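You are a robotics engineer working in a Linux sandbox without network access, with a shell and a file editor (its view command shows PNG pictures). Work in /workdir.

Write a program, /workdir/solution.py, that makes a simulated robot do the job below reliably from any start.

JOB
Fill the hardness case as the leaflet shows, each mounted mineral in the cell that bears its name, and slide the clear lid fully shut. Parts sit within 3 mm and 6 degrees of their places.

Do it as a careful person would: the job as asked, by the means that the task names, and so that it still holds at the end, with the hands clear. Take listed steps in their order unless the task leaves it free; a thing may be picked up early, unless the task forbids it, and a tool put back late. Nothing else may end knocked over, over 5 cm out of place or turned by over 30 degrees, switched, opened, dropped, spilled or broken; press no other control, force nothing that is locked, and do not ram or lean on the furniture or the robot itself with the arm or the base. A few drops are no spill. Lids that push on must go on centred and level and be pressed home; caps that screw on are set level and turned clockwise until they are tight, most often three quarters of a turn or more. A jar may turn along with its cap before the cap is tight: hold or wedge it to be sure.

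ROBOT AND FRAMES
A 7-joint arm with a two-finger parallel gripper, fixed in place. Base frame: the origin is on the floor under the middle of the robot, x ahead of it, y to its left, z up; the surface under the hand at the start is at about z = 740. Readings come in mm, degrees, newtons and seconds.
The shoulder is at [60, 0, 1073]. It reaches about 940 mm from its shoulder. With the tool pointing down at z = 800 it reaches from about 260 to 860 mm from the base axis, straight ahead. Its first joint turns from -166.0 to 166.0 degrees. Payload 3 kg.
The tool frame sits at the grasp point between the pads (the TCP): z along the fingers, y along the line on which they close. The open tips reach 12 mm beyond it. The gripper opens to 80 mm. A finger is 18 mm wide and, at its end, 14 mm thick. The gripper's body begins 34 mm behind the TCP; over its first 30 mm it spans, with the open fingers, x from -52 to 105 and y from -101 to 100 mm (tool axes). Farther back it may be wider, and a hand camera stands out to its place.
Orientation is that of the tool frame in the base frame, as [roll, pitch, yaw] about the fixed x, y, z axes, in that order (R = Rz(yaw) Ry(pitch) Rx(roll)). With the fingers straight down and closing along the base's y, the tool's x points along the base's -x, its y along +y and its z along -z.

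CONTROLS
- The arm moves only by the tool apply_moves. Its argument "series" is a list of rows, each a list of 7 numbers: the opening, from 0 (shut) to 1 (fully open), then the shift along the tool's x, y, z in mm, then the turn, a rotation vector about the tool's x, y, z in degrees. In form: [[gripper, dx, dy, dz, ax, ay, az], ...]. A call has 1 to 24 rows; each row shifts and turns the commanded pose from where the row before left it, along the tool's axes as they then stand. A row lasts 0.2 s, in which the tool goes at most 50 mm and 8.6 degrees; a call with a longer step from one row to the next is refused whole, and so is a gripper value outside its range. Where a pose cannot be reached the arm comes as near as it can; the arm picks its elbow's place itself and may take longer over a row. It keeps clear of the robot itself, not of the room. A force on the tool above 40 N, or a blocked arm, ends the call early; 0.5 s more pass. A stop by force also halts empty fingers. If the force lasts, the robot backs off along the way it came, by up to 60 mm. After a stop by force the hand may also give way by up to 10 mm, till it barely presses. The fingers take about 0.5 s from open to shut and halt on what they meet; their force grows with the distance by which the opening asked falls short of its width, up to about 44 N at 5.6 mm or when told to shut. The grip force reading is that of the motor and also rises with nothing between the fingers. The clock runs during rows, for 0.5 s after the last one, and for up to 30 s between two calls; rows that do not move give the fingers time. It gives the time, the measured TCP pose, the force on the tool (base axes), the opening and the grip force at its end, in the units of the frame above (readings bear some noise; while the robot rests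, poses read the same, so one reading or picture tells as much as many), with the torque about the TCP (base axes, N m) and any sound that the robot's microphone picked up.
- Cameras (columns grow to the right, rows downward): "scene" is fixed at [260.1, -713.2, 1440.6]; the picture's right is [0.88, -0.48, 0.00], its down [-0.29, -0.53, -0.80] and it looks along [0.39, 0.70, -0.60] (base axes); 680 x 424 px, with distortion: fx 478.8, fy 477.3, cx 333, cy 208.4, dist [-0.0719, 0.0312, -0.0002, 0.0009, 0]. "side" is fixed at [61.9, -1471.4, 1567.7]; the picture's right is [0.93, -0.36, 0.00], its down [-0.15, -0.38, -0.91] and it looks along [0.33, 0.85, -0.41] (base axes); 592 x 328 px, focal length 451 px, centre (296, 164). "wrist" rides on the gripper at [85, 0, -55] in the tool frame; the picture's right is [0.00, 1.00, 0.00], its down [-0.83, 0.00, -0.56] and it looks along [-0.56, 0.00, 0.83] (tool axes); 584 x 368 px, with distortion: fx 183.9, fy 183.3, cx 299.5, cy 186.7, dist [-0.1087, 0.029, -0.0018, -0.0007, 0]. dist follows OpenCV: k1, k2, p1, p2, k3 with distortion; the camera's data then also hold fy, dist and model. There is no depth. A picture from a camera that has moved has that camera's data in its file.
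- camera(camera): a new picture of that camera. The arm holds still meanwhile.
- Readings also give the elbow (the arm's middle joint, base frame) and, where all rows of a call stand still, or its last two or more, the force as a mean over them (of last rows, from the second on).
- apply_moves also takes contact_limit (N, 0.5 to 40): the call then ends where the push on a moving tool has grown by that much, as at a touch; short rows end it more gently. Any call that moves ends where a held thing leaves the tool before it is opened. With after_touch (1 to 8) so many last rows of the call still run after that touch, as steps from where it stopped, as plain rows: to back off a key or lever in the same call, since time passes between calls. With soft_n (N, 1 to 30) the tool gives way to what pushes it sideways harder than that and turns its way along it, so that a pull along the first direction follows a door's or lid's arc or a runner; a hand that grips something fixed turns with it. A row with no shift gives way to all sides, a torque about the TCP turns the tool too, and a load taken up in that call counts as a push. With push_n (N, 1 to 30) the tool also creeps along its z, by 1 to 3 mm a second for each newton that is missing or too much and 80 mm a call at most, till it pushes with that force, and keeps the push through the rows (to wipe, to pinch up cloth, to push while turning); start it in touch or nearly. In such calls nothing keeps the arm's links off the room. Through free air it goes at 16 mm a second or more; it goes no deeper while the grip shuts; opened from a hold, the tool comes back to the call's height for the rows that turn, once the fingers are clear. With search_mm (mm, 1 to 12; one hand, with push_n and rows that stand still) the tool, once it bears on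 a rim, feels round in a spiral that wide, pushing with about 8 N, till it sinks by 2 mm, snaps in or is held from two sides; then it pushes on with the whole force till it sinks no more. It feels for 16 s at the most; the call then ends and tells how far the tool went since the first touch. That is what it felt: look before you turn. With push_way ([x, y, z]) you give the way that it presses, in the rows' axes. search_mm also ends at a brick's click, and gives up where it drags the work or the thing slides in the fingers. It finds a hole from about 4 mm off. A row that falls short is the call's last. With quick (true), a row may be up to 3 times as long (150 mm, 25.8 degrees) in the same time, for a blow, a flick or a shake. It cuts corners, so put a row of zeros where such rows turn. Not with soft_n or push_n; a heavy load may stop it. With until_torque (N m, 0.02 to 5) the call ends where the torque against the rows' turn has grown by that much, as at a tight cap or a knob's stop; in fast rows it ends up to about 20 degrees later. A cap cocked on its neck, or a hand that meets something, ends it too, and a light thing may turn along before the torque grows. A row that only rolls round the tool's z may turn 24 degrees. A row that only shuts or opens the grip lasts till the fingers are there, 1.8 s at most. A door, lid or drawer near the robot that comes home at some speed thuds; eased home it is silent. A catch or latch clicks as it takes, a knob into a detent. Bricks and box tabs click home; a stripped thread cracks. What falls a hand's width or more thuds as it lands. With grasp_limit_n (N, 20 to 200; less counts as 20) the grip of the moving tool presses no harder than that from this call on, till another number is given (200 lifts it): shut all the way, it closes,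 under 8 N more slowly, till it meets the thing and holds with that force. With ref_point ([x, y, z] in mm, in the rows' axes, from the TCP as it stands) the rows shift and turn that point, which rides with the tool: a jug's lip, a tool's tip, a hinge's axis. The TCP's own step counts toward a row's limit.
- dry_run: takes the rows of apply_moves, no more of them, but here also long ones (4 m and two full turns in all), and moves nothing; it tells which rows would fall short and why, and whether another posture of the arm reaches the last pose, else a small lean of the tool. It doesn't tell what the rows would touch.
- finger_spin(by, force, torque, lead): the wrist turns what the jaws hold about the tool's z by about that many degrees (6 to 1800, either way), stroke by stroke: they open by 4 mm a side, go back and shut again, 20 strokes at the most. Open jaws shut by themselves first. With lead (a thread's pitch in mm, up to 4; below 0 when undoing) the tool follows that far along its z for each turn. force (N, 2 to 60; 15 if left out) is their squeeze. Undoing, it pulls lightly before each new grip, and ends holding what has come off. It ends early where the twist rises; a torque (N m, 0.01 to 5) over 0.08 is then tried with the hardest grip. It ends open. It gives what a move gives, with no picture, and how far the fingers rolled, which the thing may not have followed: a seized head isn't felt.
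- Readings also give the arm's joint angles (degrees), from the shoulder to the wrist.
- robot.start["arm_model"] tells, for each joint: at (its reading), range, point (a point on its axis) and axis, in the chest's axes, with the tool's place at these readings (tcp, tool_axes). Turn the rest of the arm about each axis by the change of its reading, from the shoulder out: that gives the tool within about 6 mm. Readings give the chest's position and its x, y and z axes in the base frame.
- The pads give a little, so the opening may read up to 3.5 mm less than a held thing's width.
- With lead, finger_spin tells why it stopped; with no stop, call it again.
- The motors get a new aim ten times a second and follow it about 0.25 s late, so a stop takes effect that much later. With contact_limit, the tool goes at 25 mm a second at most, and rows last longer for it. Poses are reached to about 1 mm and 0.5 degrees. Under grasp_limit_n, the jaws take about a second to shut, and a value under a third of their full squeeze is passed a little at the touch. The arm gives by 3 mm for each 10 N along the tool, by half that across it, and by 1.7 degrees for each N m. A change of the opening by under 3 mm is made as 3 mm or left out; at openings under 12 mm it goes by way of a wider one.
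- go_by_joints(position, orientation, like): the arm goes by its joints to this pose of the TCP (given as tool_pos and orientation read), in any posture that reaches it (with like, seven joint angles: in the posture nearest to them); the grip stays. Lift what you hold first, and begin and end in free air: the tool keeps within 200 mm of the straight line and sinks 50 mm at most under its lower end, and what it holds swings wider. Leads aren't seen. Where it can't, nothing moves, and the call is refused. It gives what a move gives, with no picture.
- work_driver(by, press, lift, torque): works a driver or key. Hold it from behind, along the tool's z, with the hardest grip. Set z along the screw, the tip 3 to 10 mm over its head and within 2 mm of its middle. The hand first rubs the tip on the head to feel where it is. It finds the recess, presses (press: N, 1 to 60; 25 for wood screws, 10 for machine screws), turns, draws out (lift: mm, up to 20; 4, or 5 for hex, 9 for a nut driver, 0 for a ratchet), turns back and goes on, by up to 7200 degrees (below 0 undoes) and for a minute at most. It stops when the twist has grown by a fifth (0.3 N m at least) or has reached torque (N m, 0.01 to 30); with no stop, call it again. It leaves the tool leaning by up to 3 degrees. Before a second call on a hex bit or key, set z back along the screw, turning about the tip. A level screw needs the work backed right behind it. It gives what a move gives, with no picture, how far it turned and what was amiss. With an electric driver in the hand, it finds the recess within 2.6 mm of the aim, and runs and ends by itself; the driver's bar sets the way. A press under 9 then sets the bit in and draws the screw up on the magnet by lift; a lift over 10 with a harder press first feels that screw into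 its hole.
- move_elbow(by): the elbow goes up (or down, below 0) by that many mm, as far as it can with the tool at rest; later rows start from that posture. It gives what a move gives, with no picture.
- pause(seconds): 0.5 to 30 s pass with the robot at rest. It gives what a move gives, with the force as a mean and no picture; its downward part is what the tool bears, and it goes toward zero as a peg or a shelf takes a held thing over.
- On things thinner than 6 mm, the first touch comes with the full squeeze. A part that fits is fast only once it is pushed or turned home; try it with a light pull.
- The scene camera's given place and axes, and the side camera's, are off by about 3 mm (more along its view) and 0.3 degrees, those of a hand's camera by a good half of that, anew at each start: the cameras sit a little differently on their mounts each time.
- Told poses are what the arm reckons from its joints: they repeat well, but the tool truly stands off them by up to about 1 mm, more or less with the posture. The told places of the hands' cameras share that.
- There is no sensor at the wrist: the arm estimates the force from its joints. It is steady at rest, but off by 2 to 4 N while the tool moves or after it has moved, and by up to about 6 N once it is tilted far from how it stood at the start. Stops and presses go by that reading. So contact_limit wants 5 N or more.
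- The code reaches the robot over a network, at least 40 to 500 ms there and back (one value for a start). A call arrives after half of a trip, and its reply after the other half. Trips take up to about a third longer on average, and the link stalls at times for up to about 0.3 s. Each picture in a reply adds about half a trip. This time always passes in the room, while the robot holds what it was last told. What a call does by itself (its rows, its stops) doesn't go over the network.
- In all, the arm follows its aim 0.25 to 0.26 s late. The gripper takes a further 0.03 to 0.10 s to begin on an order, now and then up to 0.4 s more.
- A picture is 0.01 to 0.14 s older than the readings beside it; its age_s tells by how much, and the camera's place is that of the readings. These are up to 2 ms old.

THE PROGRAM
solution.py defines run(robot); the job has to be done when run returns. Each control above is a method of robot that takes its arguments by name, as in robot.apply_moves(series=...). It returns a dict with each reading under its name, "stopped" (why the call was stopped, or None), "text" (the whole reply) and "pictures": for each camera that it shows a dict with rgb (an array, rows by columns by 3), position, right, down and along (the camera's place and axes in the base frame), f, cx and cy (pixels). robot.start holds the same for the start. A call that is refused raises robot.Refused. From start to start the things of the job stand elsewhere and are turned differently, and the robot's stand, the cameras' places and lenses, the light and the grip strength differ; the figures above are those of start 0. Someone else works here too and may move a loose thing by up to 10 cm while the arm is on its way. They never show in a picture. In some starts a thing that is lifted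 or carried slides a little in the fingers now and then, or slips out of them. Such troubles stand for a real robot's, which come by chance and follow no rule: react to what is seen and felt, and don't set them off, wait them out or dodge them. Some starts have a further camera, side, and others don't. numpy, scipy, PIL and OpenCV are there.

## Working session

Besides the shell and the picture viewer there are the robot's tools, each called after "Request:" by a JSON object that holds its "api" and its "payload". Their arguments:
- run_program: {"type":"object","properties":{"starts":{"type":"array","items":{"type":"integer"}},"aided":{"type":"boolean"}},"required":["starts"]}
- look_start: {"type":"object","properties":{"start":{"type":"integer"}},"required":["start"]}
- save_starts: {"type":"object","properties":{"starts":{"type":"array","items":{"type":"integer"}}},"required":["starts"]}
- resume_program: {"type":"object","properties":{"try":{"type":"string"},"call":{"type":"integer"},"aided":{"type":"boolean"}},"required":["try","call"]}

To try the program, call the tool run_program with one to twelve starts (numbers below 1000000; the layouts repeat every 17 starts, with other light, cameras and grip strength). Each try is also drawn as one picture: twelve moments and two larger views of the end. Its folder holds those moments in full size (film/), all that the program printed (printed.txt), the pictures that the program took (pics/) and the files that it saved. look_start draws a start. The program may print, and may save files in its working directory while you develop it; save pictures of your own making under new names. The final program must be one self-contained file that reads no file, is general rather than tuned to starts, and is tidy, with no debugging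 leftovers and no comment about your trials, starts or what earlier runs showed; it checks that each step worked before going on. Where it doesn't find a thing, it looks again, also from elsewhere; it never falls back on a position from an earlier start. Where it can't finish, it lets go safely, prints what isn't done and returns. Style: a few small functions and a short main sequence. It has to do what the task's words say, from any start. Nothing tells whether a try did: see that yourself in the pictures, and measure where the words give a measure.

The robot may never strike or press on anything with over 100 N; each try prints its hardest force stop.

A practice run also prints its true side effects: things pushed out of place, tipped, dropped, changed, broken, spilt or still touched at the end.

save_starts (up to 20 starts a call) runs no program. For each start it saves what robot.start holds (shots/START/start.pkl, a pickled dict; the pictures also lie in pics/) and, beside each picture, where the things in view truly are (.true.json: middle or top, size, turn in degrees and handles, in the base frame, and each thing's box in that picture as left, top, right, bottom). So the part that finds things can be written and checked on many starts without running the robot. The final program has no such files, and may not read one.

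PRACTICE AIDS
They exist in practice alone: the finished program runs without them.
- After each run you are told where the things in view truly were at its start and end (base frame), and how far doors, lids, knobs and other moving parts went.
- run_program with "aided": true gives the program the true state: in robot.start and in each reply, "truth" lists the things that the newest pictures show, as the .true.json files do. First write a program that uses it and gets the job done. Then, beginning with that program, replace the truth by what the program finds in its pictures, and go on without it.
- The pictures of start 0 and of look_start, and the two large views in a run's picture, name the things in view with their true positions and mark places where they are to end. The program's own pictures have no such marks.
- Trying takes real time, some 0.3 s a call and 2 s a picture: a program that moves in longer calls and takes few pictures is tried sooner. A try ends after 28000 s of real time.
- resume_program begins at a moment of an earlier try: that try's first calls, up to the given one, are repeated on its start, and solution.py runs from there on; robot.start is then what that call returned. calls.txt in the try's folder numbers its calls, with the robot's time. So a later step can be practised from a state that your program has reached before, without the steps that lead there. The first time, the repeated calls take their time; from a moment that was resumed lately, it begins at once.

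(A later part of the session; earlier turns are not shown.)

```bash
cd /workdir && cmp d/main.py d/main_v6.py && cp d/main.py solution.py && wc -l solution.py && cat solution.py | sed -n 1,420p
```

```text
1156 solution.py
"""Fills the hardness case with the nine mounted minerals and slides its clear lid shut.

Things are found by laying edge models over the wrist camera's pictures. Poses are 4 x 4 matrices (mm, degrees).
The hand's frame sits at the TCP with z up the fingers and x pointing away from the camera. The case's frame lies
on the table under its middle, with x toward the first row and the lid's slot at -y. A mount's frame is at the
middle of its block, the lid's on its pane under the knob, with x the way it slides.
"""
import contextlib
import functools
import itertools

import cv2
import numpy as np
from numpy.linalg import inv, norm
from scipy import ndimage
from scipy.optimize import least_squares
from scipy.spatial.transform import Rotation

TABLE = 740.
TRAVEL = TABLE + 102
SHOULDER, REACH = np.array([60, 0, 1073.]), 703
EYE = np.array([-85, 0, 55.])
GREY, WOOD, GREEN = np.array([[1 / 3, 1 / 3, 1 / 3], [1.5, 0, -1.5], [-1, 2, -1]])

# Each mineral's colour against its white block (log red/green, log blue/green, log green), in the order of the cells.
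TINTS = {'talc': (-.13, -.16, -.19), 'gypsum': (.01, 0, -.09), 'calcite': (.40, -.77, -.45),
         'fluorite': (.32, .69, -1.15), 'apatite': (-.74, .08, -.54), 'orthoclase': (.28, -.06, -.42),
         'quartz': (.13, -.11, -.88), 'topaz': (.09, -.74, -.15), 'corundum': (.88, .22, -1.3)}
CELLS = {name: (58 * (1 - i // 3), 58 * (1 - i % 3), 20) for i, name in enumerate(TINTS)}
# Row by row as on the leaflet; the outer cells come first, as the hand leans over the middle to clear the walls.
ORDER = sorted(CELLS, key=lambda name: (-CELLS[name][0], CELLS[name][1] == 0))
LEANS = {58: 7, 0: 2, -58: -4}
BLOCK_WIDTH, KNOB_WIDTH, BLOCK_OPENING, APPROACH = 33, 23.5, 40, 28
LID_SHUT, LID_GUIDED, LID_LEVEL, KNOB_GRIP = -4, -150, 57.2, 14.5
# The lid's way in, as its y in the case's frame and its height over the slot.
LID_STAGES = [(-245, 30), (-222, 2.4), (-199, 2.4), (-186, .8), (-165, .2), (-90, .2)]


class Setback(Exception):
    """A step didn't work out."""


def check(condition, trouble):
    if not condition:
        raise Setback(trouble)


# ---------------------------------------------------------------- geometry

def frame(x=0., y=0., z=0., yaw=0., pitch=0., roll=0.):
    pose = np.eye(4)
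    pose[:3, :3] = Rotation.from_euler('xyz', [roll, pitch, yaw], degrees=True).as_matrix()
    pose[:3, 3] = x, y, z
    return pose


def from_step(step):
    pose = frame(*step[:3])
    pose[:3, :3] = Rotation.from_rotvec(step[3:], degrees=True).as_matrix()
    return pose


def to_step(pose):
    return np.r_[pose[:3, 3], Rotation.from_matrix(pose[:3, :3]).as_rotvec(degrees=True)]


def apply(pose, points):
    return np.asarray(points, float) @ pose[:3, :3].T + pose[:3, 3]


def raised(pose, height):
    """The pose, lifted to at least that height."""
    return frame(z=max(0, height - pose[2, 3])) @ pose


def heading(pose):
    return np.degrees(np.arctan2(pose[1, 0], pose[0, 0]))


def askew(pose):
    """How far the heading is from a whole number of quarter turns."""
    return abs((heading(pose) + 45) % 90 - 45)


def bearing(pose):
    return np.degrees(np.arctan2(pose[1, 3], pose[0, 3] - SHOULDER[0]))


def tilt(pose):
    return np.degrees(np.arccos(np.clip(pose[2, 2], -1, 1)))


def apart(a, b):
    return norm(a[:3, 3] - b[:3, 3])


def boxes(pose, spans):
    """Solids from spans (x0, x1, y0, y1, z0, z1) in a frame."""
    into = inv(pose)
    return [(into, np.array(span[0::2], float), np.array(span[1::2], float)) for span in spans]


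def hidden(eye, points, solids):
    covered = np.zeros(points.shape[:-1], bool)
    for into, low, high in solids:
        start = apply(into, eye)
        way = apply(into, points) - start + 1e-9
        a, b = (low - start) / way, (high - start) / way
        enter, leave = np.minimum(a, b).max(-1), np.maximum(a, b).min(-1)
        covered |= (enter < leave) & (enter < 1) & (leave > 0)
    return covered


def clearance(points, solids):
    """The least distance from the points to the solids, below zero inside one."""
    into, low, high = map(np.array, zip(*solids))
    local = points @ into[:, :3, :3].transpose(0, 2, 1) + into[:, None, :3, 3]
    beyond = np.maximum(low[:, None] - local, local - high[:, None])
    return (norm(np.maximum(beyond, 0), axis=-1) + np.minimum(beyond.max(-1), 0)).min()


# ---------------------------------------------------------------- shapes

def edge(a, b, dark=(0, 0, 0), spacing=4., channel=GREY):
    """Samples of an edge: place, extent, the side that is darker (zero for either) and the colour mix to see it in."""
    a, b = np.array(a, float), np.array(b, float)
    count = max(1, round(norm(b - a) / spacing))
    points = a + (np.arange(count)[:, None] + .5) / count * (b - a)
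    return np.stack(np.broadcast_arrays(points, (b - a) / count, np.array(dark, float), channel), 1)


def outline(x0, x1, y0, y1, z, dark=1, spacing=4., channel=GREY):
    """A level rectangle that is darker outside (1), inside (-1) or on either side (0)."""
    sides = [((x, y0, z), (x, y1, z), (out, 0, 0)) for x, out in ((x0, -dark), (x1, dark))]
    sides += [((x0, y, z), (x1, y, z), (0, out, 0)) for y, out in ((y0, -dark), (y1, dark))]
    return np.vstack([edge(*side, spacing, channel) for side in sides])


def turned(edges, yaw):
    return np.concatenate([apply(frame(yaw=yaw), edges[:, :3]), edges[:, 3:]], 1)


def all_round(times, *edges):
    return np.vstack([turned(np.vstack(edges), 360 * k / times) for k in range(times)])


def ring(radius, z):
    return all_round(24, edge((radius, -1.5, z), (radius, 1.5, z), (1, 0, 0), 3, WOOD))


FLIP = frame(pitch=180)
WALLS = [(-108, -100.7, -108, 108, 1, 62.5), (100.7, 108, -108, 108, 1, 62.5),
         (-108, 108, 100.7, 108, 1, 62.5), (-108, 108, -108, -100.7, 1, 52.5), (-108, 108, -108, 108, 1, 15)]
BLOCK_BODY = [(-16.7, 16.7, -16.7, 16.7, -9.7, 9.2), (-12, 12, -12, 12, 9, 23)]
MOUNT_ROOM = [(-17.5, 17.5, -17.5, 17.5, -10, 10), (-14, 14, -14, 14, 10, 26)]
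KNOB_BODY = [(-8, 8, -8, 8, 0, 17), (-10.5, 10.5, -4, 4, 0, 17), (-4, 4, -10.5, 10.5, 0, 17)]

LABELS = np.vstack([outline(x + 19.5, x + 31, y - 26.7, y + 26.7, 16) for x, y, _ in CELLS.values()])
BLOCK_OUTLINE = all_round(4, edge((17, 17, -8), (17, 17, 8), (.7, .7, 0), 8),
                          *(edge((17, -15, 9.75 * up), (17, 15, 9.75 * up), (.7, 0, .7 * up), 7.5) for up in (-1, 1)))
BLOCK_TOP = outline(-17, 17, -17, 17, 9.5, 1, 5)
KNOB_TOP = ring(12, 17.6)
LEAFLET_FOOT = edge((0, -210, 1), (0, 210, 1), (-1, 0, 0))

# A model is a thing's edges and the boxes with which it hides them.
CASE = np.vstack([LABELS, outline(-100, 100, -100, 100, 16, -1)] +
                 [edge((x, -85, 62.7), (x, 95, 62.7)) for x in (-108.7, -100, 100, 108.7)] +
                 [edge((-95, y, 62.7), (95, y, 62.7)) for y in (108.7, 100)] +
                 [edge((-95, y, 52.8), (95, y, 52.8)) for y in (-100, -108.7)]), WALLS
BOARD = np.vstack([outline(-130, 130, -125, 125, 12, 1, 4, WOOD), outline(-125, 125, -120, 120, 12, -1, 4, WOOD)]), []
MOUNT, TUMBLED_MOUNT = ((all_round(4, edge((17, -17, 9.5), (17, 17, 9.5), (lit, 0, 0), 3),
                                   edge((17, -17, -10), (17, 17, -10), spacing=3),
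                                   edge((17, 17, -9), (17, 17, 9), spacing=3),
                                   edge((17, -13, 6.5), (17, 13, 6.5), (0, 0, -1), 6),
                                   edge((17, -13, -1.7), (17, 13, -1.7), (0, 0, 1), 6)), BLOCK_BODY) for lit in (1, 0))
HELD_MOUNT = np.vstack([edge((-16.4, -17, -10), (-16.4, 17, -10), (0, 0, -1), 2),
                        edge((17.6, -17, 10), (17.6, 17, 10), (1, 0, 0), 2)] +
                       [edge((-16.4, y, -9), (-16.4, y, 9), (0, y, 0), 2) for y in (-17, 17)] +
                       [edge((-16, y, 10), (16, y, 10), (0, y, 0), 2) for y in (-17, 17)]), BLOCK_BODY
KNOB = np.vstack([KNOB_TOP, ring(11.4, -.3)]), KNOB_BODY
PANE = outline(-103.75, 103.75, -103.75, 103.75, -.5, 1, 10, GREEN), KNOB_BODY

# Points on the blank parts of a block's faces, with each face's normal, and points within its mineral.
BLOCK_FACES = [(turn[:3, 0], apply(turn, [(17, y, z) for y in (-13, -6.5, 0, 6.5, 13) for z in (-7, -4.5)]))
               for turn in (frame(yaw=yaw) for yaw in range(0, 360, 90))]
BLOCK_FACES += [((0, 0, -1), [(x, y, -10) for x in (-13, -4, 4, 13) for y in (-13, -4, 4, 13)]),
                ((0, 0, 1), [(x * a, y * b, 9.5) for x in (-1, 1) for y in (-1, 1)
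                             for a, b in ((14, 14), (14.5, 11), (11, 14.5))])]
STONE = [(r * np.cos(a), r * np.sin(a), 15) for r in (2, 4.5, 7) for a in np.radians(np.arange(0, 360, 30))]


def mount_skin():
    """Points on a mount's block and on the dome of its mineral, and the normals there."""
    across = np.linspace(-17, 17, 13)
    sides = [(apply(turn, (17, y, z)), turn[:3, 0])
             for turn in yaws(0, 270, 90) for y in across for z in np.linspace(-10, 10, 8)]
    ends = [((x, y, 10 * up), (0, 0, up)) for up in (-1, 1) for x in across for y in across]
    dome = [(apply(turn, (12.5 * np.cos(a), 0, 12 + 12.5 * np.sin(a))), apply(turn, (np.cos(a), 0, np.sin(a))))
            for turn in yaws(0, 345, 15) for a in np.radians(range(0, 90, 15))]
    return map(np.array, zip(*sides, *ends, *dome))


def yaws(first, last, step):
    return [frame(yaw=yaw) for yaw in np.arange(first, last + .1, step)]


def tumbles(*tilts):
    """The ways a block can lie at these tilts, about 15 degrees apart."""
    return [frame(yaw=yaw, pitch=pitch) @ spin for pitch in tilts for spin in yaws(0, 75, 15)
            for yaw in np.arange(0, 360, 15 / (np.sin(np.radians(pitch)) + .01))]


def hand_spans(opening):
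    """Boxes round the parts of the hand that the camera sees."""
    spans = [(-21, 25, -102, 102, 33, 100)]
    for inner, outer, low, high in ((-1, 17, -13, 7), (2, 22, 7, 17), (8, 28, 17, 34)):
        inner, outer = opening / 2 + inner, opening / 2 + outer
        spans += [(-11, 11, inner, outer, low, high), (-11, 11, -outer, -inner, low, high)]
    return spans


@functools.cache
def hand_skin(opening):
    """Points on the fingers, the gripper's body and the camera."""
    heights = np.arange(-12, 34, 4)
    section = [(0, -12), (5, -12), (10, -12), *zip(np.interp(heights, (-12, 8, 24), (14.5, 17, 26.4)), heights)]
    fingers = [(x, side * (opening / 2 + y), z) for x in (-9, -3, 3, 9) for side in (-1, 1) for y, z in section]
    body = [(x, y, z) for x, z in ((-25, 46), (-18, 34), (0, 34), (18, 34), (25, 46)) for y in np.arange(-102, 103, 6)]
    profile = ((30, 47), (41, 47), (52, 47), (52, 84),
               (-60, 62), (-80, 56), (-95, 50), (-101, 58), (-107, 68), (-107, 90))
    return np.array(fingers + body + [(x, y, z) for x, z in profile for y in (-15, -5, 5, 15)], float)


# ---------------------------------------------------------------- seeing

class View:
    """A picture from the wrist camera, with the hand's pose at the time."""

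    def __init__(self, picture, hand, opening, camera_error):
        self.picture, self.hand = picture, hand
        self.rgb = cv2.GaussianBlur(picture['rgb'].astype(np.float32), (0, 0), .6)
        self.told = frame(*picture['position'])
        self.told[:3, :3] = Rotation.from_matrix(np.c_[picture['right'], picture['down'], picture['along']]).as_matrix()
        self.pose = self.told @ camera_error
        self.cover = boxes(hand, hand_spans(opening + 3))

    def pixels(self, points):
        lens = self.picture
        local = apply(inv(self.pose), points)
        x, y = np.moveaxis(local[..., :2] / np.maximum(local[..., 2:], 1), -1, 0)
        k1, k2, p1, p2, k3 = lens.get('dist', np.zeros(5))
        r = x * x + y * y
        gain = 1 + r * (k1 + r * (k2 + r * k3))
        x, y = x * gain + 2 * p1 * x * y + p2 * (r + 2 * x * x), y * gain + p1 * (r + 2 * y * y) + 2 * p2 * x * y
        return np.stack([lens['f'] * x + lens['cx'], lens.get('fy', lens['f']) * y + lens['cy']], -1) - .5

    def sees(self, points, solids=()):
        pixels = self.pixels(points)
        inside = ((pixels > 3) & (pixels < np.array(self.rgb.shape[1::-1]) - 4)).all(-1)
        return inside & ~hidden(self.pose[:3, 3], points, self.cover + list(solids))

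    def colours(self, pixels):
        grid = pixels.reshape(len(pixels), -1, 2).astype(np.float32)
        colours = cv2.remap(self.rgb, grid, None, cv2.INTER_LINEAR, borderMode=cv2.BORDER_REPLICATE)
        return colours.reshape(*pixels.shape[:-1], 3)


def edge_profiles(view, edges, pose, solids, offsets, faint):
    """How edge-like the picture is across each visible sample, and how a change of pose shifts the sample."""
    edges = edges[view.sees(apply(pose, edges[:, 0]), solids)]
    if not len(edges):
        return np.zeros((0, len(offsets))), np.zeros((0, 6))
    points, extent, dark, channel = edges.transpose(1, 0, 2)
    pixels = view.pixels(apply(pose, points))
    along = view.pixels(apply(pose, points + extent / 2)) - view.pixels(apply(pose, points - extent / 2))
    across = along[:, ::-1] * [1, -1] / (norm(along, axis=1, keepdims=True) + 1e-9)
    nudged = [view.pixels(apply(pose, points + .1 * axis)) for axis in np.eye(3)]
    slope = ((nudged - pixels) * across).sum(-1).T * 10
    strip = np.arange(offsets[0] - 1, offsets[-1] + 1.1, .5)[:, None] * across[:, None]
    rgb = np.mean([view.colours((pixels + k * along)[:, None] + strip) for k in (-.4, -.2, 0, .2, .4)], 0)
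    fall = (rgb[:, :-4] - rgb[:, 4:]) / (rgb.mean((1, 2), keepdims=True) + 20)
    side = np.sign((slope * dark).sum(-1))[:, None]
    sided = np.maximum((fall * channel[:, None]).sum(-1) * side, 0)
    strength = np.where(side == 0, np.sqrt((fall ** 2).mean(-1)), sided)
    ridge = np.maximum(strength - .85 * cv2.dilate(strength, np.ones((1, 5))), 0) / .15
    ridge[:, [0, -1]] = 0
    return ridge / (strength + faint), np.c_[slope, np.radians(np.cross(points, slope))]


def fit(model, guess, views, spread, solids=(), faint=.06):
    """The pose within about `spread` of a guess that lays a model on the pictures, and the share of its edges seen."""
    pose, spread = guess, np.array(spread, float)
    draws = np.random.default_rng(0).uniform(-1, 1, (1500, 6)) * spread * np.linspace(0, 1, 1500)[:, None] ** .3
    for reach in (24, 4, 3):
        offsets = np.arange(-reach, reach + .1, .5)
        cover = boxes(pose, model[1]) + list(solids)
        found = [edge_profiles(view, model[0], pose, cover, offsets, faint) for view in views]
        profile, slope = map(np.vstack, zip(*found))
        if len(profile) < 12:
            return guess, 0.
        step, so_far = np.zeros(6), to_step(inv(guess) @ pose)
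        if pose is guess:
            hits = np.clip((slope @ draws.T + reach) * 2 + .5, 0, len(offsets) - 1).astype(int)
            step = draws[np.take_along_axis(cv2.GaussianBlur(profile, (13, 1), 2.5), hits, 1).sum(0).argmax()]
        for width in (2, 1.5, 1.2, 1, 1, 1)[0 if pose is guess else 2:]:
            weight = profile * np.exp(-.5 * ((offsets - (slope @ step)[:, None]) / width) ** 2)
            mass = weight.sum(1)
            aim, trust = weight @ offsets / (mass + 1e-9), mass ** 2 / (mass ** 2 + .5)
            step = np.linalg.solve(slope.T * trust @ slope + np.diag(4 / spread ** 2),
                                   slope.T * trust @ aim - 4 * so_far / spread ** 2)
        pose = pose @ from_step(step)
    return pose, trust.mean()


def best(fits):
    return max(fits, key=lambda found: found[1])


def shading(views, grid, channel, solids, faint):
    """At each point of a grid, the way in which the pictures grow darker; the nearer cameras count for more."""
    falls, weights = 0, 1e-6
    for view in views:
        rgb = view.colours(view.pixels(grid))
        fall = -np.array(np.gradient(ndimage.gaussian_filter(rgb @ channel, (.6, .6, 0))))
        fall /= ndimage.uniform_filter(rgb.mean(-1), (5, 5, 1)) + 20
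        coarse = grid[::3, ::3, ::3]
        weight = view.sees(coarse, solids) * (300 / norm(coarse - view.pose[:3, 3], axis=-1)) ** 4
        weight = np.kron(weight, np.ones((3, 3, 3)))[tuple(map(slice, grid.shape[:3]))]
        falls, weights = falls + fall / (norm(fall, axis=0) + faint) * weight, weights + weight
    return np.ascontiguousarray(np.moveaxis(falls / weights, 3, 1), np.float32)


def scan(edges, views, centre, size, heights, turns, solids=(), count=1, cell=2., faint=.05):
    """The likeliest poses of an outline, with scores, up to `size` (x, y) from a centre and between two heights."""
    samples = np.array([apply(turn, edges[:, [0, 2]]) for turn in turns])
    steps = np.rint(samples[:, :, 0] / cell).astype(int)
    low, high = steps.min((0, 1)) - 1, steps.max((0, 1)) + 1
    corner = np.r_[centre[:2, 3] - size, TABLE + heights[0]]
    nx, ny, nz = shape = (np.r_[2 * np.array(size), np.diff(heights)] / cell + 1).astype(int)
    grid = corner + cell * np.moveaxis(np.mgrid[tuple(map(slice, low, shape + high))], 0, -1)
    falls = shading(views, grid, edges[0, 3], solids, faint)
    top, which = np.full((nz, nx, ny), -1, np.float32), np.zeros((nz, nx, ny), int)
    for k, (darks, offsets) in enumerate(zip(samples[:, :, 1], steps - low)):
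        shown = np.clip(1.2 * darks[:, 2] + .7, 0, 1)
        darks, group = np.unique((darks * shown[:, None] / shown.sum()).round(6), axis=0, return_inverse=True)
        score = np.zeros_like(top)
        for n in np.flatnonzero(darks.any(1)):
            flux = np.tensordot(darks[n].astype(np.float32), falls, 1)
            for i, j, h in offsets[group.ravel() == n]:
                score += flux[h:h + nz, i:i + nx, j:j + ny]
        which[score > top] = k
        np.maximum(top, score, out=top)
    places = corner + cell * np.moveaxis(np.mgrid[:nz, :nx, :ny][[1, 2, 0]], 0, -1)
    for into, near, far in solids:
        top[(abs(apply(into, places) - (near + far) / 2) < (far - near) / 2 + 3).all(-1)] = -1
    found, gap = [], int(20 / cell)
    for _ in range(count):
        h, i, j = np.unravel_index(top.argmax(), top.shape)
        found.append((frame(*places[h, i, j]) @ turns[which[h, i, j]], top[h, i, j]))
        top[:, max(i - gap, 0):i + gap, max(j - gap, 0):j + gap] = -1
    return found


def log_colours(points, views, solids):
    seen = [view.colours(view.pixels(points))[view.sees(points, solids)] for view in views]
    return np.log(np.vstack([np.zeros((0, 3))] + seen) + 5)


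def inspect(pose, views, solids):
    """The share of a block's faces that looks plain white, and the mineral on it by its colour (None if unclear)."""
    own, plain, white = boxes(pose, BLOCK_BODY), [], None
    for normal, points in sorted(BLOCK_FACES, key=lambda face: pose[2, :3] @ face[0]):
        facing = [view for view in views if apply(inv(pose), view.pose[:3, 3]) @ normal > .3 * apart(view.pose, pose)]
        colours = log_colours(apply(pose, points), facing, own + solids)
        if len(colours) > 3:
            white = np.median(colours, 0)
            plain += list((abs(colours - white).max(1) < .17) & (np.ptp(white) < .45))
    stones = [log_colours(apply(pose, STONE), [view], own[:1] + solids) for view in views]
    if not plain or sum(map(len, stones)) < 20:
        return np.mean(plain or [0]), None
    red, green, blue = np.median(np.vstack(stones), 0) - white
    colour = np.array([red - green, blue - green, green])
    misses = {name: norm((colour - tint) * [1, 1, .35]) for name, tint in TINTS.items()}
    name = min(misses, key=misses.get)
    blank_underside = name == 'gypsum' and max(stones, key=len)[:, 1].std() < .025
    return np.mean(plain), name if misses[name] < .2 + .25 * norm(TINTS[name][:2]) and not blank_underside else None


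def levelled(pose):
    """A mount's pose, set level where it is as good as level."""
    return frame(*pose[:3, 3], heading(pose)) if tilt(pose) < 7 else pose


def upright_mounts(views, place, size, solids):
    """The poses of the mounts that stand about a place, or up on a wall of the case, by name."""
    found = []
    for edges, heights in itertools.product((BLOCK_TOP, BLOCK_OUTLINE), ((8, 29), (61, 76))):
        for guess, _ in scan(edges, views, place, (size, size), heights, yaws(0, 80, 10), solids, 1 + size // 12, 3):
            near = sorted(views, key=lambda view: apart(view.pose, guess))[:3]
            pose, support = fit(MOUNT, guess, near, (4, 4, 6, 6, 6, 6), solids)
            plain, name = inspect(pose, near, solids)
            if name and support > .59 and plain > .5 and clearance(pose[None, :3, 3], solids) > 2.5:
                found.append((support * plain, name, levelled(pose)))
    return {name: pose for _, name, pose in sorted(found, key=lambda each: each[0])}


def fit_tumbled(guess, views, solids):
    """The pose of a block near a guess, and how much it looks like one."""
    pose, _ = fit(TUMBLED_MOUNT, guess, views, (5, 5, 5, 14, 14, 14), solids)
    pose, support = fit(TUMBLED_MOUNT, pose, views, (3, 3, 3, 8, 8, 8), solids)
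    points = apply(pose, TUMBLED_MOUNT[0][:, 0])
    shown = sum(view.sees(points, solids + boxes(pose, BLOCK_BODY)).sum() for view in views)
    return levelled(pose), support * inspect(pose, views, solids)[0] ** .3 * shown / (shown + 40)


def likely_blocks(views, place, size, solids):
    """Pose and quality of up to three things about a place that look like a block, lying anyhow, the best first."""
    guesses, chosen = [place], []
    for tilts in np.array_split(range(0, 91, 15), 4 if size > 50 else 7):
        found = scan(BLOCK_OUTLINE, views, place, (size, size), (10, 55), tumbles(*tilts), solids, 1 + size // 40, 3)
```

```bash
cd /workdir && sed -n 420,800p solution.py
```

```text
        found = scan(BLOCK_OUTLINE, views, place, (size, size), (10, 55), tumbles(*tilts), solids, 1 + size // 40, 3)
        guesses += [guess for guess, _ in found]
    fits = [fit_tumbled(frame(z=-drop) @ guess @ frame(roll=flip), views, solids)
            for guess in guesses for flip in (0, 180) for drop in (0, 7)]
    for pose, quality in sorted(fits, key=lambda each: -each[1]):
        distinct = all(apart(pose, other) > 25 for other, _ in chosen)
        if quality > .33 and distinct and clearance(pose[None, :3, 3], solids) > 2.5:
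            chosen.append((pose, quality))
    return chosen[:3]


def bevel_evidence(view, lid, corner):
    """Weighted evidence, and its weight, that the long side of the bevel at a corner of the pane runs along its x."""
    x, y = np.mgrid[-15:5:.25, -15:5:.25]
    patch = apply(lid, np.stack([corner[0] * (103.75 + x), corner[1] * (103.75 + y), 0 * x - .5], -1))
    if not view.sees(patch[::10, ::10]).all():
        return 0., 0.
    pixels = view.pixels(patch)
    scale = abs(np.linalg.det([pixels[-1, 40] - pixels[0, 40], pixels[40, -1] - pixels[40, 0]])) ** .5 / 20
    shape = cv2.GaussianBlur(((x < 0) & (y < 0) & (x / 6.6 + y / 3.3 < -1)) * 1., (0, 0), 4 * max(.5, 1.2 / scale))
    mean = (shape + shape.T) / 2
    dx, dy = np.gradient(mean)
    terms = np.stack([mean, shape - mean, 0 * x + 1, x, y, dx, dy, np.gradient(dx)[0], np.gradient(dy)[1]], -1)
    terms = terms.reshape(-1, 9)
    gains, rest = np.linalg.lstsq(terms, view.colours(pixels).reshape(-1, 3) @ np.c_[GREY, GREEN / 2], rcond=None)[:2]
    weight = gains[0] / (rest + 1e-6) * len(terms) / inv(terms.T @ terms)[1, 1] * scale ** 2 / 128
    return weight @ gains[1], weight @ gains[0]


def calibrate(views, cases):
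    """The camera's error on its mount that makes several sightings of the case agree, the case, and the worst miss."""
    marks = list(itertools.product((-70, 70), (-70, 70), (16, 50)))

    def misses(values):
        error, case = from_step(values[:6]), frame(*values[6:])
        gaps = [apply(view.told @ error @ inv(view.pose) @ seen, marks) - apply(case, marks)
                for view, seen in zip(views, cases)]
        return np.r_[np.ravel(gaps), values[:3] * .5, values[3:6] * 4, (values[8] - TABLE) * 1.6]

    result = least_squares(misses, np.r_[np.zeros(6), cases[0][:3, 3], heading(cases[0])])
    return from_step(result.x[:6]), frame(*result.x[6:]), abs(result.fun[:-7]).max()


# ---------------------------------------------------------------- the arm

def coordinates(hand):
    """Place, yaw, pitch and roll, with the yaw counted within the wrist's range."""
    roll, pitch, yaw = Rotation.from_matrix(hand[:3, :3]).as_euler('xyz', degrees=True)
    return np.r_[hand[:3, 3], bearing(hand) + (yaw - bearing(hand) + 135) % 360 - 135, pitch, roll]


def stretch(hand):
    """The distance from the shoulder to the wrist."""
    flange = apply(hand, (0, 0, 207)) - SHOULDER
    along = flange @ hand[:3, 2]
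    return np.hypot(norm(flange - along * hand[:3, 2]) - 88, along)


def twist(hand):
    """How far the wrist is turned from the middle of its range."""
    return abs(coordinates(hand)[3] - bearing(hand) - 45)


def reachable(hand):
    return stretch(hand) < REACH and twist(hand) < 150


def drawn_in(hand, limit):
    """The pose, moved toward the shoulder as far as needed to keep the arm's stretch within a limit."""
    while (excess := stretch(hand) - limit) > .1:
        way = SHOULDER - hand[:3, 3]
        hand = frame(*way * excess / norm(way)) @ hand
    return hand


def steps_between(start, goal, longest):
    """Steps of the tool from one hand pose to another: straight, but bent inward where the arm would be stretched."""
    limit = max(695, stretch(start), stretch(goal))
    for count in itertools.count(1):
        line = np.linspace(coordinates(start), coordinates(goal), count + 1)
        path = [drawn_in(frame(*point), limit) @ FLIP for point in line]
        steps = np.array([to_step(inv(a) @ b) for a, b in zip(path, path[1:])])
        if norm(steps[:, :3], axis=1).max() < longest and norm(steps[:, 3:], axis=1).max() < 8:
            return steps.tolist() + [[0] * 6]


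class Arm:
    def __init__(self, robot):
        self.robot, self.reply = robot, robot.start
        self.aim, self.opening, self.camera_error = self.pose, 80, np.eye(4)

    @property
    def pose(self):
        return frame(*self.reply['tool_pos'], *self.reply['orientation'][::-1]) @ FLIP

    @property
    def loaded(self):
        return self.opening == 0 and self.reply['opening'] > 6

    def holds(self, width):
        return self.loaded and abs(self.reply['opening'] - width) < 3

    def move(self, goal, step=40, **options):
        """Goes to a pose, `step` mm a row at most, and tells whether it got there."""
        rows = [[self.opening / 80, *row] for row in steps_between(self.aim, goal, step)]
        for first in range(0, len(rows), 24):
            self.reply = self.robot.apply_moves(series=rows[first:first + 24], **options)
            if self.reply['stopped']:
                break
        miss = to_step(inv(goal) @ self.pose)
        arrived = not self.reply['stopped'] and norm(miss) < 4
        self.aim = goal @ from_step(.3 * miss) if arrived else self.pose
        return arrived

    def go(self, goal, step=40):
        """A move through free air, which has to arrive."""
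        arrived = self.move(goal, step) or not self.reply['stopped'] and self.move(goal, step)
        check(arrived, self.reply['stopped'] or 'a pose is out of reach')

    def rise(self):
        if self.aim[2, 3] < TRAVEL - 3:
            self.go(raised(self.aim, TRAVEL), 15)

    def travel(self, goal):
        """Goes up, then over everything to a pose, or to above it if it is low."""
        self.rise()
        self.go(raised(goal, TRAVEL), 25 if self.opening == 0 else 45)

    def reach(self, goal):
        """Comes down to a pose, at last along the fingers, stopping at a touch, and tells whether it got there."""
        before = goal @ frame(z=APPROACH)
        self.travel(before)
        return all(self.move(pose, 5, contact_limit=8) for pose in (before, goal)) or apart(self.pose, goal) < 3

    def draw_back(self):
        self.move(self.aim @ frame(z=18), 6)
        self.rise()

    def grip(self, opening):
        self.opening = opening
        self.reply = self.robot.apply_moves(series=[[opening / 80, 0, 0, 0, 0, 0, 0]])

    def picture(self):
        picture = self.robot.camera(camera='wrist')['pictures']['wrist']
        return View(picture, self.pose, self.reply['opening'], self.camera_error)


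# ---------------------------------------------------------------- what is where

class Scene:
    def __init__(self, arm):
        self.arm, self.chance = arm, np.random.default_rng(0)
        self.case = self.board = self.leaflet = None
        self.loose, self.last_seen, self.seated = {}, {}, set()
        self.carried = self.held = None
        self.snags = 0

    def let_go(self, opening):
        self.carried = None
        self.arm.grip(min(opening, 80))
        self.arm.draw_back()

    def cell(self, name):
        return self.case @ frame(*CELLS[name])

    def missing(self):
        return [name for name in ORDER if name not in self.seated]

    def poses(self, but=None):
        poses = {**self.loose, **{name: self.cell(name) for name in self.seated}}
        return {name: pose for name, pose in poses.items() if name != but}

    def mounts(self, but=None):
        return [box for pose in self.poses(but).values() for box in boxes(pose, MOUNT_ROOM)]

    def furniture(self):
        solids = [] if self.case is None else boxes(self.case, WALLS)
        if self.leaflet is not None:
            solids += boxes(self.leaflet @ frame(pitch=34), [(0, 80, -250, 250, 0, 330)])
        return solids

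    def solids(self, but=None):
        """What may hide a thing from the camera."""
        return self.mounts(but) + self.furniture()

    def obstacles(self, but=None):
        """What the hand must keep off."""
        solids = self.solids(but) + boxes(frame(z=TABLE), [(0, 2000, -2000, 2000, -100, 0)])
        return solids + ([] if self.board is None else boxes(self.board, [(-130, 130, -125, 125, 0, 11)]))

    def look(self, place, turn, back, height, pitch=0):
        """A picture from `back` mm short of a place and `height` over the table, never twice from the same spot."""
        turn += bearing(place) + self.chance.uniform(-5, 5)
        hand = frame(*place[:2, 3], TABLE + height, turn) @ frame(-back, pitch=pitch) @ frame(*-EYE)
        while stretch(raised(hand, TRAVEL)) > 695 or clearance(apply(hand, hand_skin(80)), self.obstacles()) < 12:
            hand[:3, 3] += .02 * (SHOULDER - hand[:3, 3])
        self.arm.travel(hand)
        return self.arm.picture()

    def look_round(self, place, height):
        return [self.look(place, turn, .45 * height, height, 12) for turn in (-75, 0, 75, 150)]

    def track_case(self, views, solids=()):
        case, support = fit(CASE, self.case, views, (5, 5, 1, .3, .3, 3), self.mounts() + list(solids))
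        if support > .5:
            self.case = frame(*case[:3, 3], heading(case))
        return support > .5

    def find_case(self):
        """Looks for the case where it was last seen, then along the table."""
        places = [(frame(650, y), 380) for y in (0, -200, 200)]
        for place, height in places if self.case is None else [(self.case, 260)] + places:
            view = self.look(place, 0, 120, height, 15)
            guesses = scan(LABELS, [view], place, (260, 320), (0, 0), yaws(-45, 45, 3), count=5)
            case, support = best(fit(CASE, guess, [view], (5, 5, 3, 1, 1, 3)) for guess, _ in guesses)
            if support > .4:
                self.case = case
                if self.track_case([self.look(case, 0, 60, 185, 10)]):
                    return
        raise Setback('the case is not in sight')

    def calibrate(self):
        """Works out how the camera sits on its mount, from views of the case."""
        self.find_case()
        views = [self.look(self.case, turn, back, 175, pitch)
                 for turn, back, pitch in ((-70, 75, 0), (0, 75, 0), (0, 40, 20), (70, 75, 0))]
        cases, supports = zip(*(fit(CASE, self.case, [view], (6, 6, 4, 1, 1, 3)) for view in views))
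        error, case, miss = calibrate(views, cases)
        check(min(supports) > .5 and miss < 1.5, 'the views of the case disagree')
        self.arm.camera_error, self.case = error, case

    def find_leaflet(self):
        views = [self.look(self.case @ frame(70), turn, 110, 270, 12) for turn in (-75, 75)]
        behind, turns = self.case @ frame(220), yaws(-12, 12, 1.5)
        self.leaflet, _ = scan(LEAFLET_FOOT, views, behind, (100, 180), (0, 0), turns, self.solids(), cell=3)[0]

    def find_board(self):
        for x, y in ((30, 250), (-60, 320), (30, -250)):
            beside, solids = self.case @ frame(x, y), self.solids()
            views = [self.look(beside, turn, 130, 280, 15) for turn in (60, 0)]
            guess, _ = scan(BOARD[0], views, beside, (200, 200), (0, 0), yaws(-30, 30, 2), solids)[0]
            board, support = fit(BOARD, guess, views, (3, 3, .1, .1, .1, 2), solids)
            if support > .35:
                self.board = board
                return
        raise Setback('the board is not in sight')

    def round_the_board(self):
        return [self.board @ frame(x, y) for x, y in ((-100, 110), (80, 110), (-100, -60), (70, -60))]

    def survey(self, place, size, height):
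        """Looks all round a place, notes the loose mounts that stand there and returns the views."""
        views = self.look_round(place, height)
        found = upright_mounts(views, place, size, self.furniture())
        self.loose.update({name: pose for name, pose in found.items() if name not in self.seated})
        return views

    def find_mounts(self):
        self.survey(self.board @ frame(-10, 40), 240, 230)
        for place in self.round_the_board():
            if len(self.loose) < len(CELLS):
                self.survey(place, 150, 190)

    def find_mount(self, name):
        """Looks for a mount, standing or tumbled, where it was last seen and then farther afield, ever less choosy."""
        places = [self.last_seen.get(name, self.board), self.case, *self.round_the_board(),
                  self.case @ frame(-200), self.case @ frame(0, -220)]
        suspects = [(None, 0)]
        for place, enough in zip(places, np.linspace(.48, .33, len(places))):
            views = self.survey(place, 150, 190)
            for guess, _ in [] if name in self.loose else likely_blocks(views, place, 150, self.solids()):
                if name not in self.loose and best(suspects)[1] < enough:
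                    suspects += likely_blocks(self.survey(guess, 30, 165), guess, 30, self.solids())
            if name in self.loose or best(suspects)[1] >= enough:
                self.loose.setdefault(name, best(suspects)[0])
                return
        raise Setback(f'the {name} is not in sight')

    def in_cell(self, name, pose):
        """Whether a mount's pose is level on the floor of its cell."""
        off = inv(self.cell(name)) @ pose
        return (abs(off[:3, 3]) < 2).all() and tilt(off) < 6.5 and askew(off) < 4

    def is_seated(self, name, views):
        pose, support = fit(MOUNT, self.cell(name), views, (3, 3, 5, 10, 10, 4), self.solids(name))
        return support > .4 and self.in_cell(name, pose) and inspect(pose, views, self.solids(name))[1] in (name, None)


# ---------------------------------------------------------------- reach

def ensure_reach(scene, thing, needed, hand, opening):
    """If poses that the job needs at a thing are too far off, grips it, slides it nearer and starts the step anew."""
    arm = scene.arm
    shifts = [shift for shift in range(0, 150, 5) if all(stretch(frame(-shift) @ pose) < REACH for pose in needed)]
    shift = min(shifts, default=150)
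    if shift:
        arm.opening = opening
        check(arm.reach(hand), f'the fingers met something on the way to the {thing}')
        arm.grip(0)
        arm.move(frame(-shift - 10) @ hand, 5, contact_limit=20)
        scene.let_go(opening)
        raise Setback(f'the {thing} was out of reach')


def ensure_case_in_reach(scene):
    needed = [frame(x, y, z + 12, roll=LEANS[y]) for x, y, z in CELLS.values()]
    needed.append(frame(0, LID_STAGES[0][0], LID_LEVEL + KNOB_GRIP))
    ensure_reach(scene, 'case', [scene.case @ pose for pose in needed], scene.case @ frame(-104.3, 0, 60.5, 90), 26)


# ---------------------------------------------------------------- the mounts

def choose(options, obstacles):
    """Of (cost, hand pose, opening) triples, the cheapest that is in reach and has room: pose, opening and room."""
    chosen = np.inf, None, None, -np.inf
    for cost, hand, opening in sorted(options, key=lambda option: option[0]):
        if cost > chosen[0]:
            break
        before, skin = hand @ frame(z=APPROACH), hand_skin(round(opening))
        if reachable(hand) and reachable(raised(hand, TRAVEL)) and reachable(raised(before, TRAVEL)):
            room = clearance(np.vstack([apply(hand, skin), apply(before, skin)]), obstacles)
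            cost += 12 * max(0, 3 - room) + 200 * max(0, .5 - room)
            if cost < chosen[0]:
                chosen = cost, hand, opening, room
    return chosen[1:]


def side_grips(pose):
    """Grips on two sides of a mount's block, the cheapest from straight over its top."""
    for turn, pitch, roll in itertools.product(range(0, 360, 90), range(-180, 180, 6), (0, -6, 6, -12, 12)):
        hand = pose @ frame(yaw=turn) @ frame(pitch=pitch) @ frame(roll=roll)
        if tilt(hand) < 45:
            cost = 25 * (pitch != 0) + .7 * abs(pitch) + 2.5 * abs(roll) + abs(twist(hand) - 35) / 10
            for shift, height in itertools.product((0, -4, 4, -8, 8), (12, 15 if abs(pitch) < 40 else 7)):
                yield cost + 2 * abs(shift) + 4 * abs(height - 12), hand @ frame(shift, 0, height), BLOCK_OPENING


def pinches(pose):
    """Grips on whatever sticks up of a mount, where both pads meet it fairly squarely."""
    points, normals = mount_skin()
    for yaw, pitch, roll in itertools.product(range(0, 360, 10), (0, -15, 15, -30, 30), (0, -12, 12, -24, 24)):
        hand = frame(*pose[:3, 3], yaw, pitch, roll)
        x, y, z = apply(inv(hand) @ pose, points).T
        facing, cost = normals @ pose[:3, :3].T @ hand[:3, 1], 170 + tilt(hand) / 3 + abs(twist(hand) - 35) / 10
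        for shift, depth in itertools.product((0, -5, 5, -10, 10), (18, 14, 10, 7)):
            tips = z[abs(x - shift) < 9].max() - depth
            part = (abs(x - shift) < 10) & (z > tips)
            low, high = y[part].min(), y[part].max()
            square = min(-facing[part & (y < low + 1.5)].min(), facing[part & (y > high - 1.5)].max())
            if square > .87:
                grip = hand @ frame(shift, (low + high) / 2, tips + 12)
                yield cost + 400 * (1 - square) + 2 * abs(shift) - 4 * depth, grip, high - low + 6


def plan_grip(scene, name):
    """A grip on a mount and its room; after two snags, chance has a say, so that another grip gets its turn."""
    options, doubt = [], 40 * max(0, scene.snags - 1)
    for grips in (side_grips, pinches):
        options += [(cost + doubt * scene.chance.random(), *grip) for cost, *grip in grips(scene.loose[name])]
        hand, opening, room = choose(options, scene.obstacles(name))
        if room > 1.5 and not doubt:
            break
    return hand, opening, room


def pick(scene, name, hand, opening, room):
    """Takes a last look at a mount, grips and lifts it, and tells whether it can go into its cell as it hangs."""
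    arm, pose = scene.arm, scene.loose[name]
    scene.snags += 1
    check(room > -3, f'the fingers have no room at the {name}')
    grip, arm.opening = inv(pose) @ hand, 80
    arm.travel(hand)
    view, solids = arm.picture(), scene.solids(name)
    model, spread = (MOUNT, (5, 5, 1, .2, .2, 6)) if tilt(pose) < 1 else (TUMBLED_MOUNT, (3, 3, 3, 3, 3, 3))
    pose, support = fit(model, pose, [view], spread, solids)
    tumbled = tilt(pose) > 30
    right_one = tumbled or inspect(pose, [view], solids)[1] in (name, None)
    check(support > .45 and right_one, f'the {name} is not where it was')
    arm.opening = opening
    check(arm.reach(pose @ grip), f'the fingers met something on the way to the {name}')
    held = max((inv(arm.pose) @ pose @ turn for turn in yaws(0, 270, 90)), key=lambda held: held[1, 1])
```

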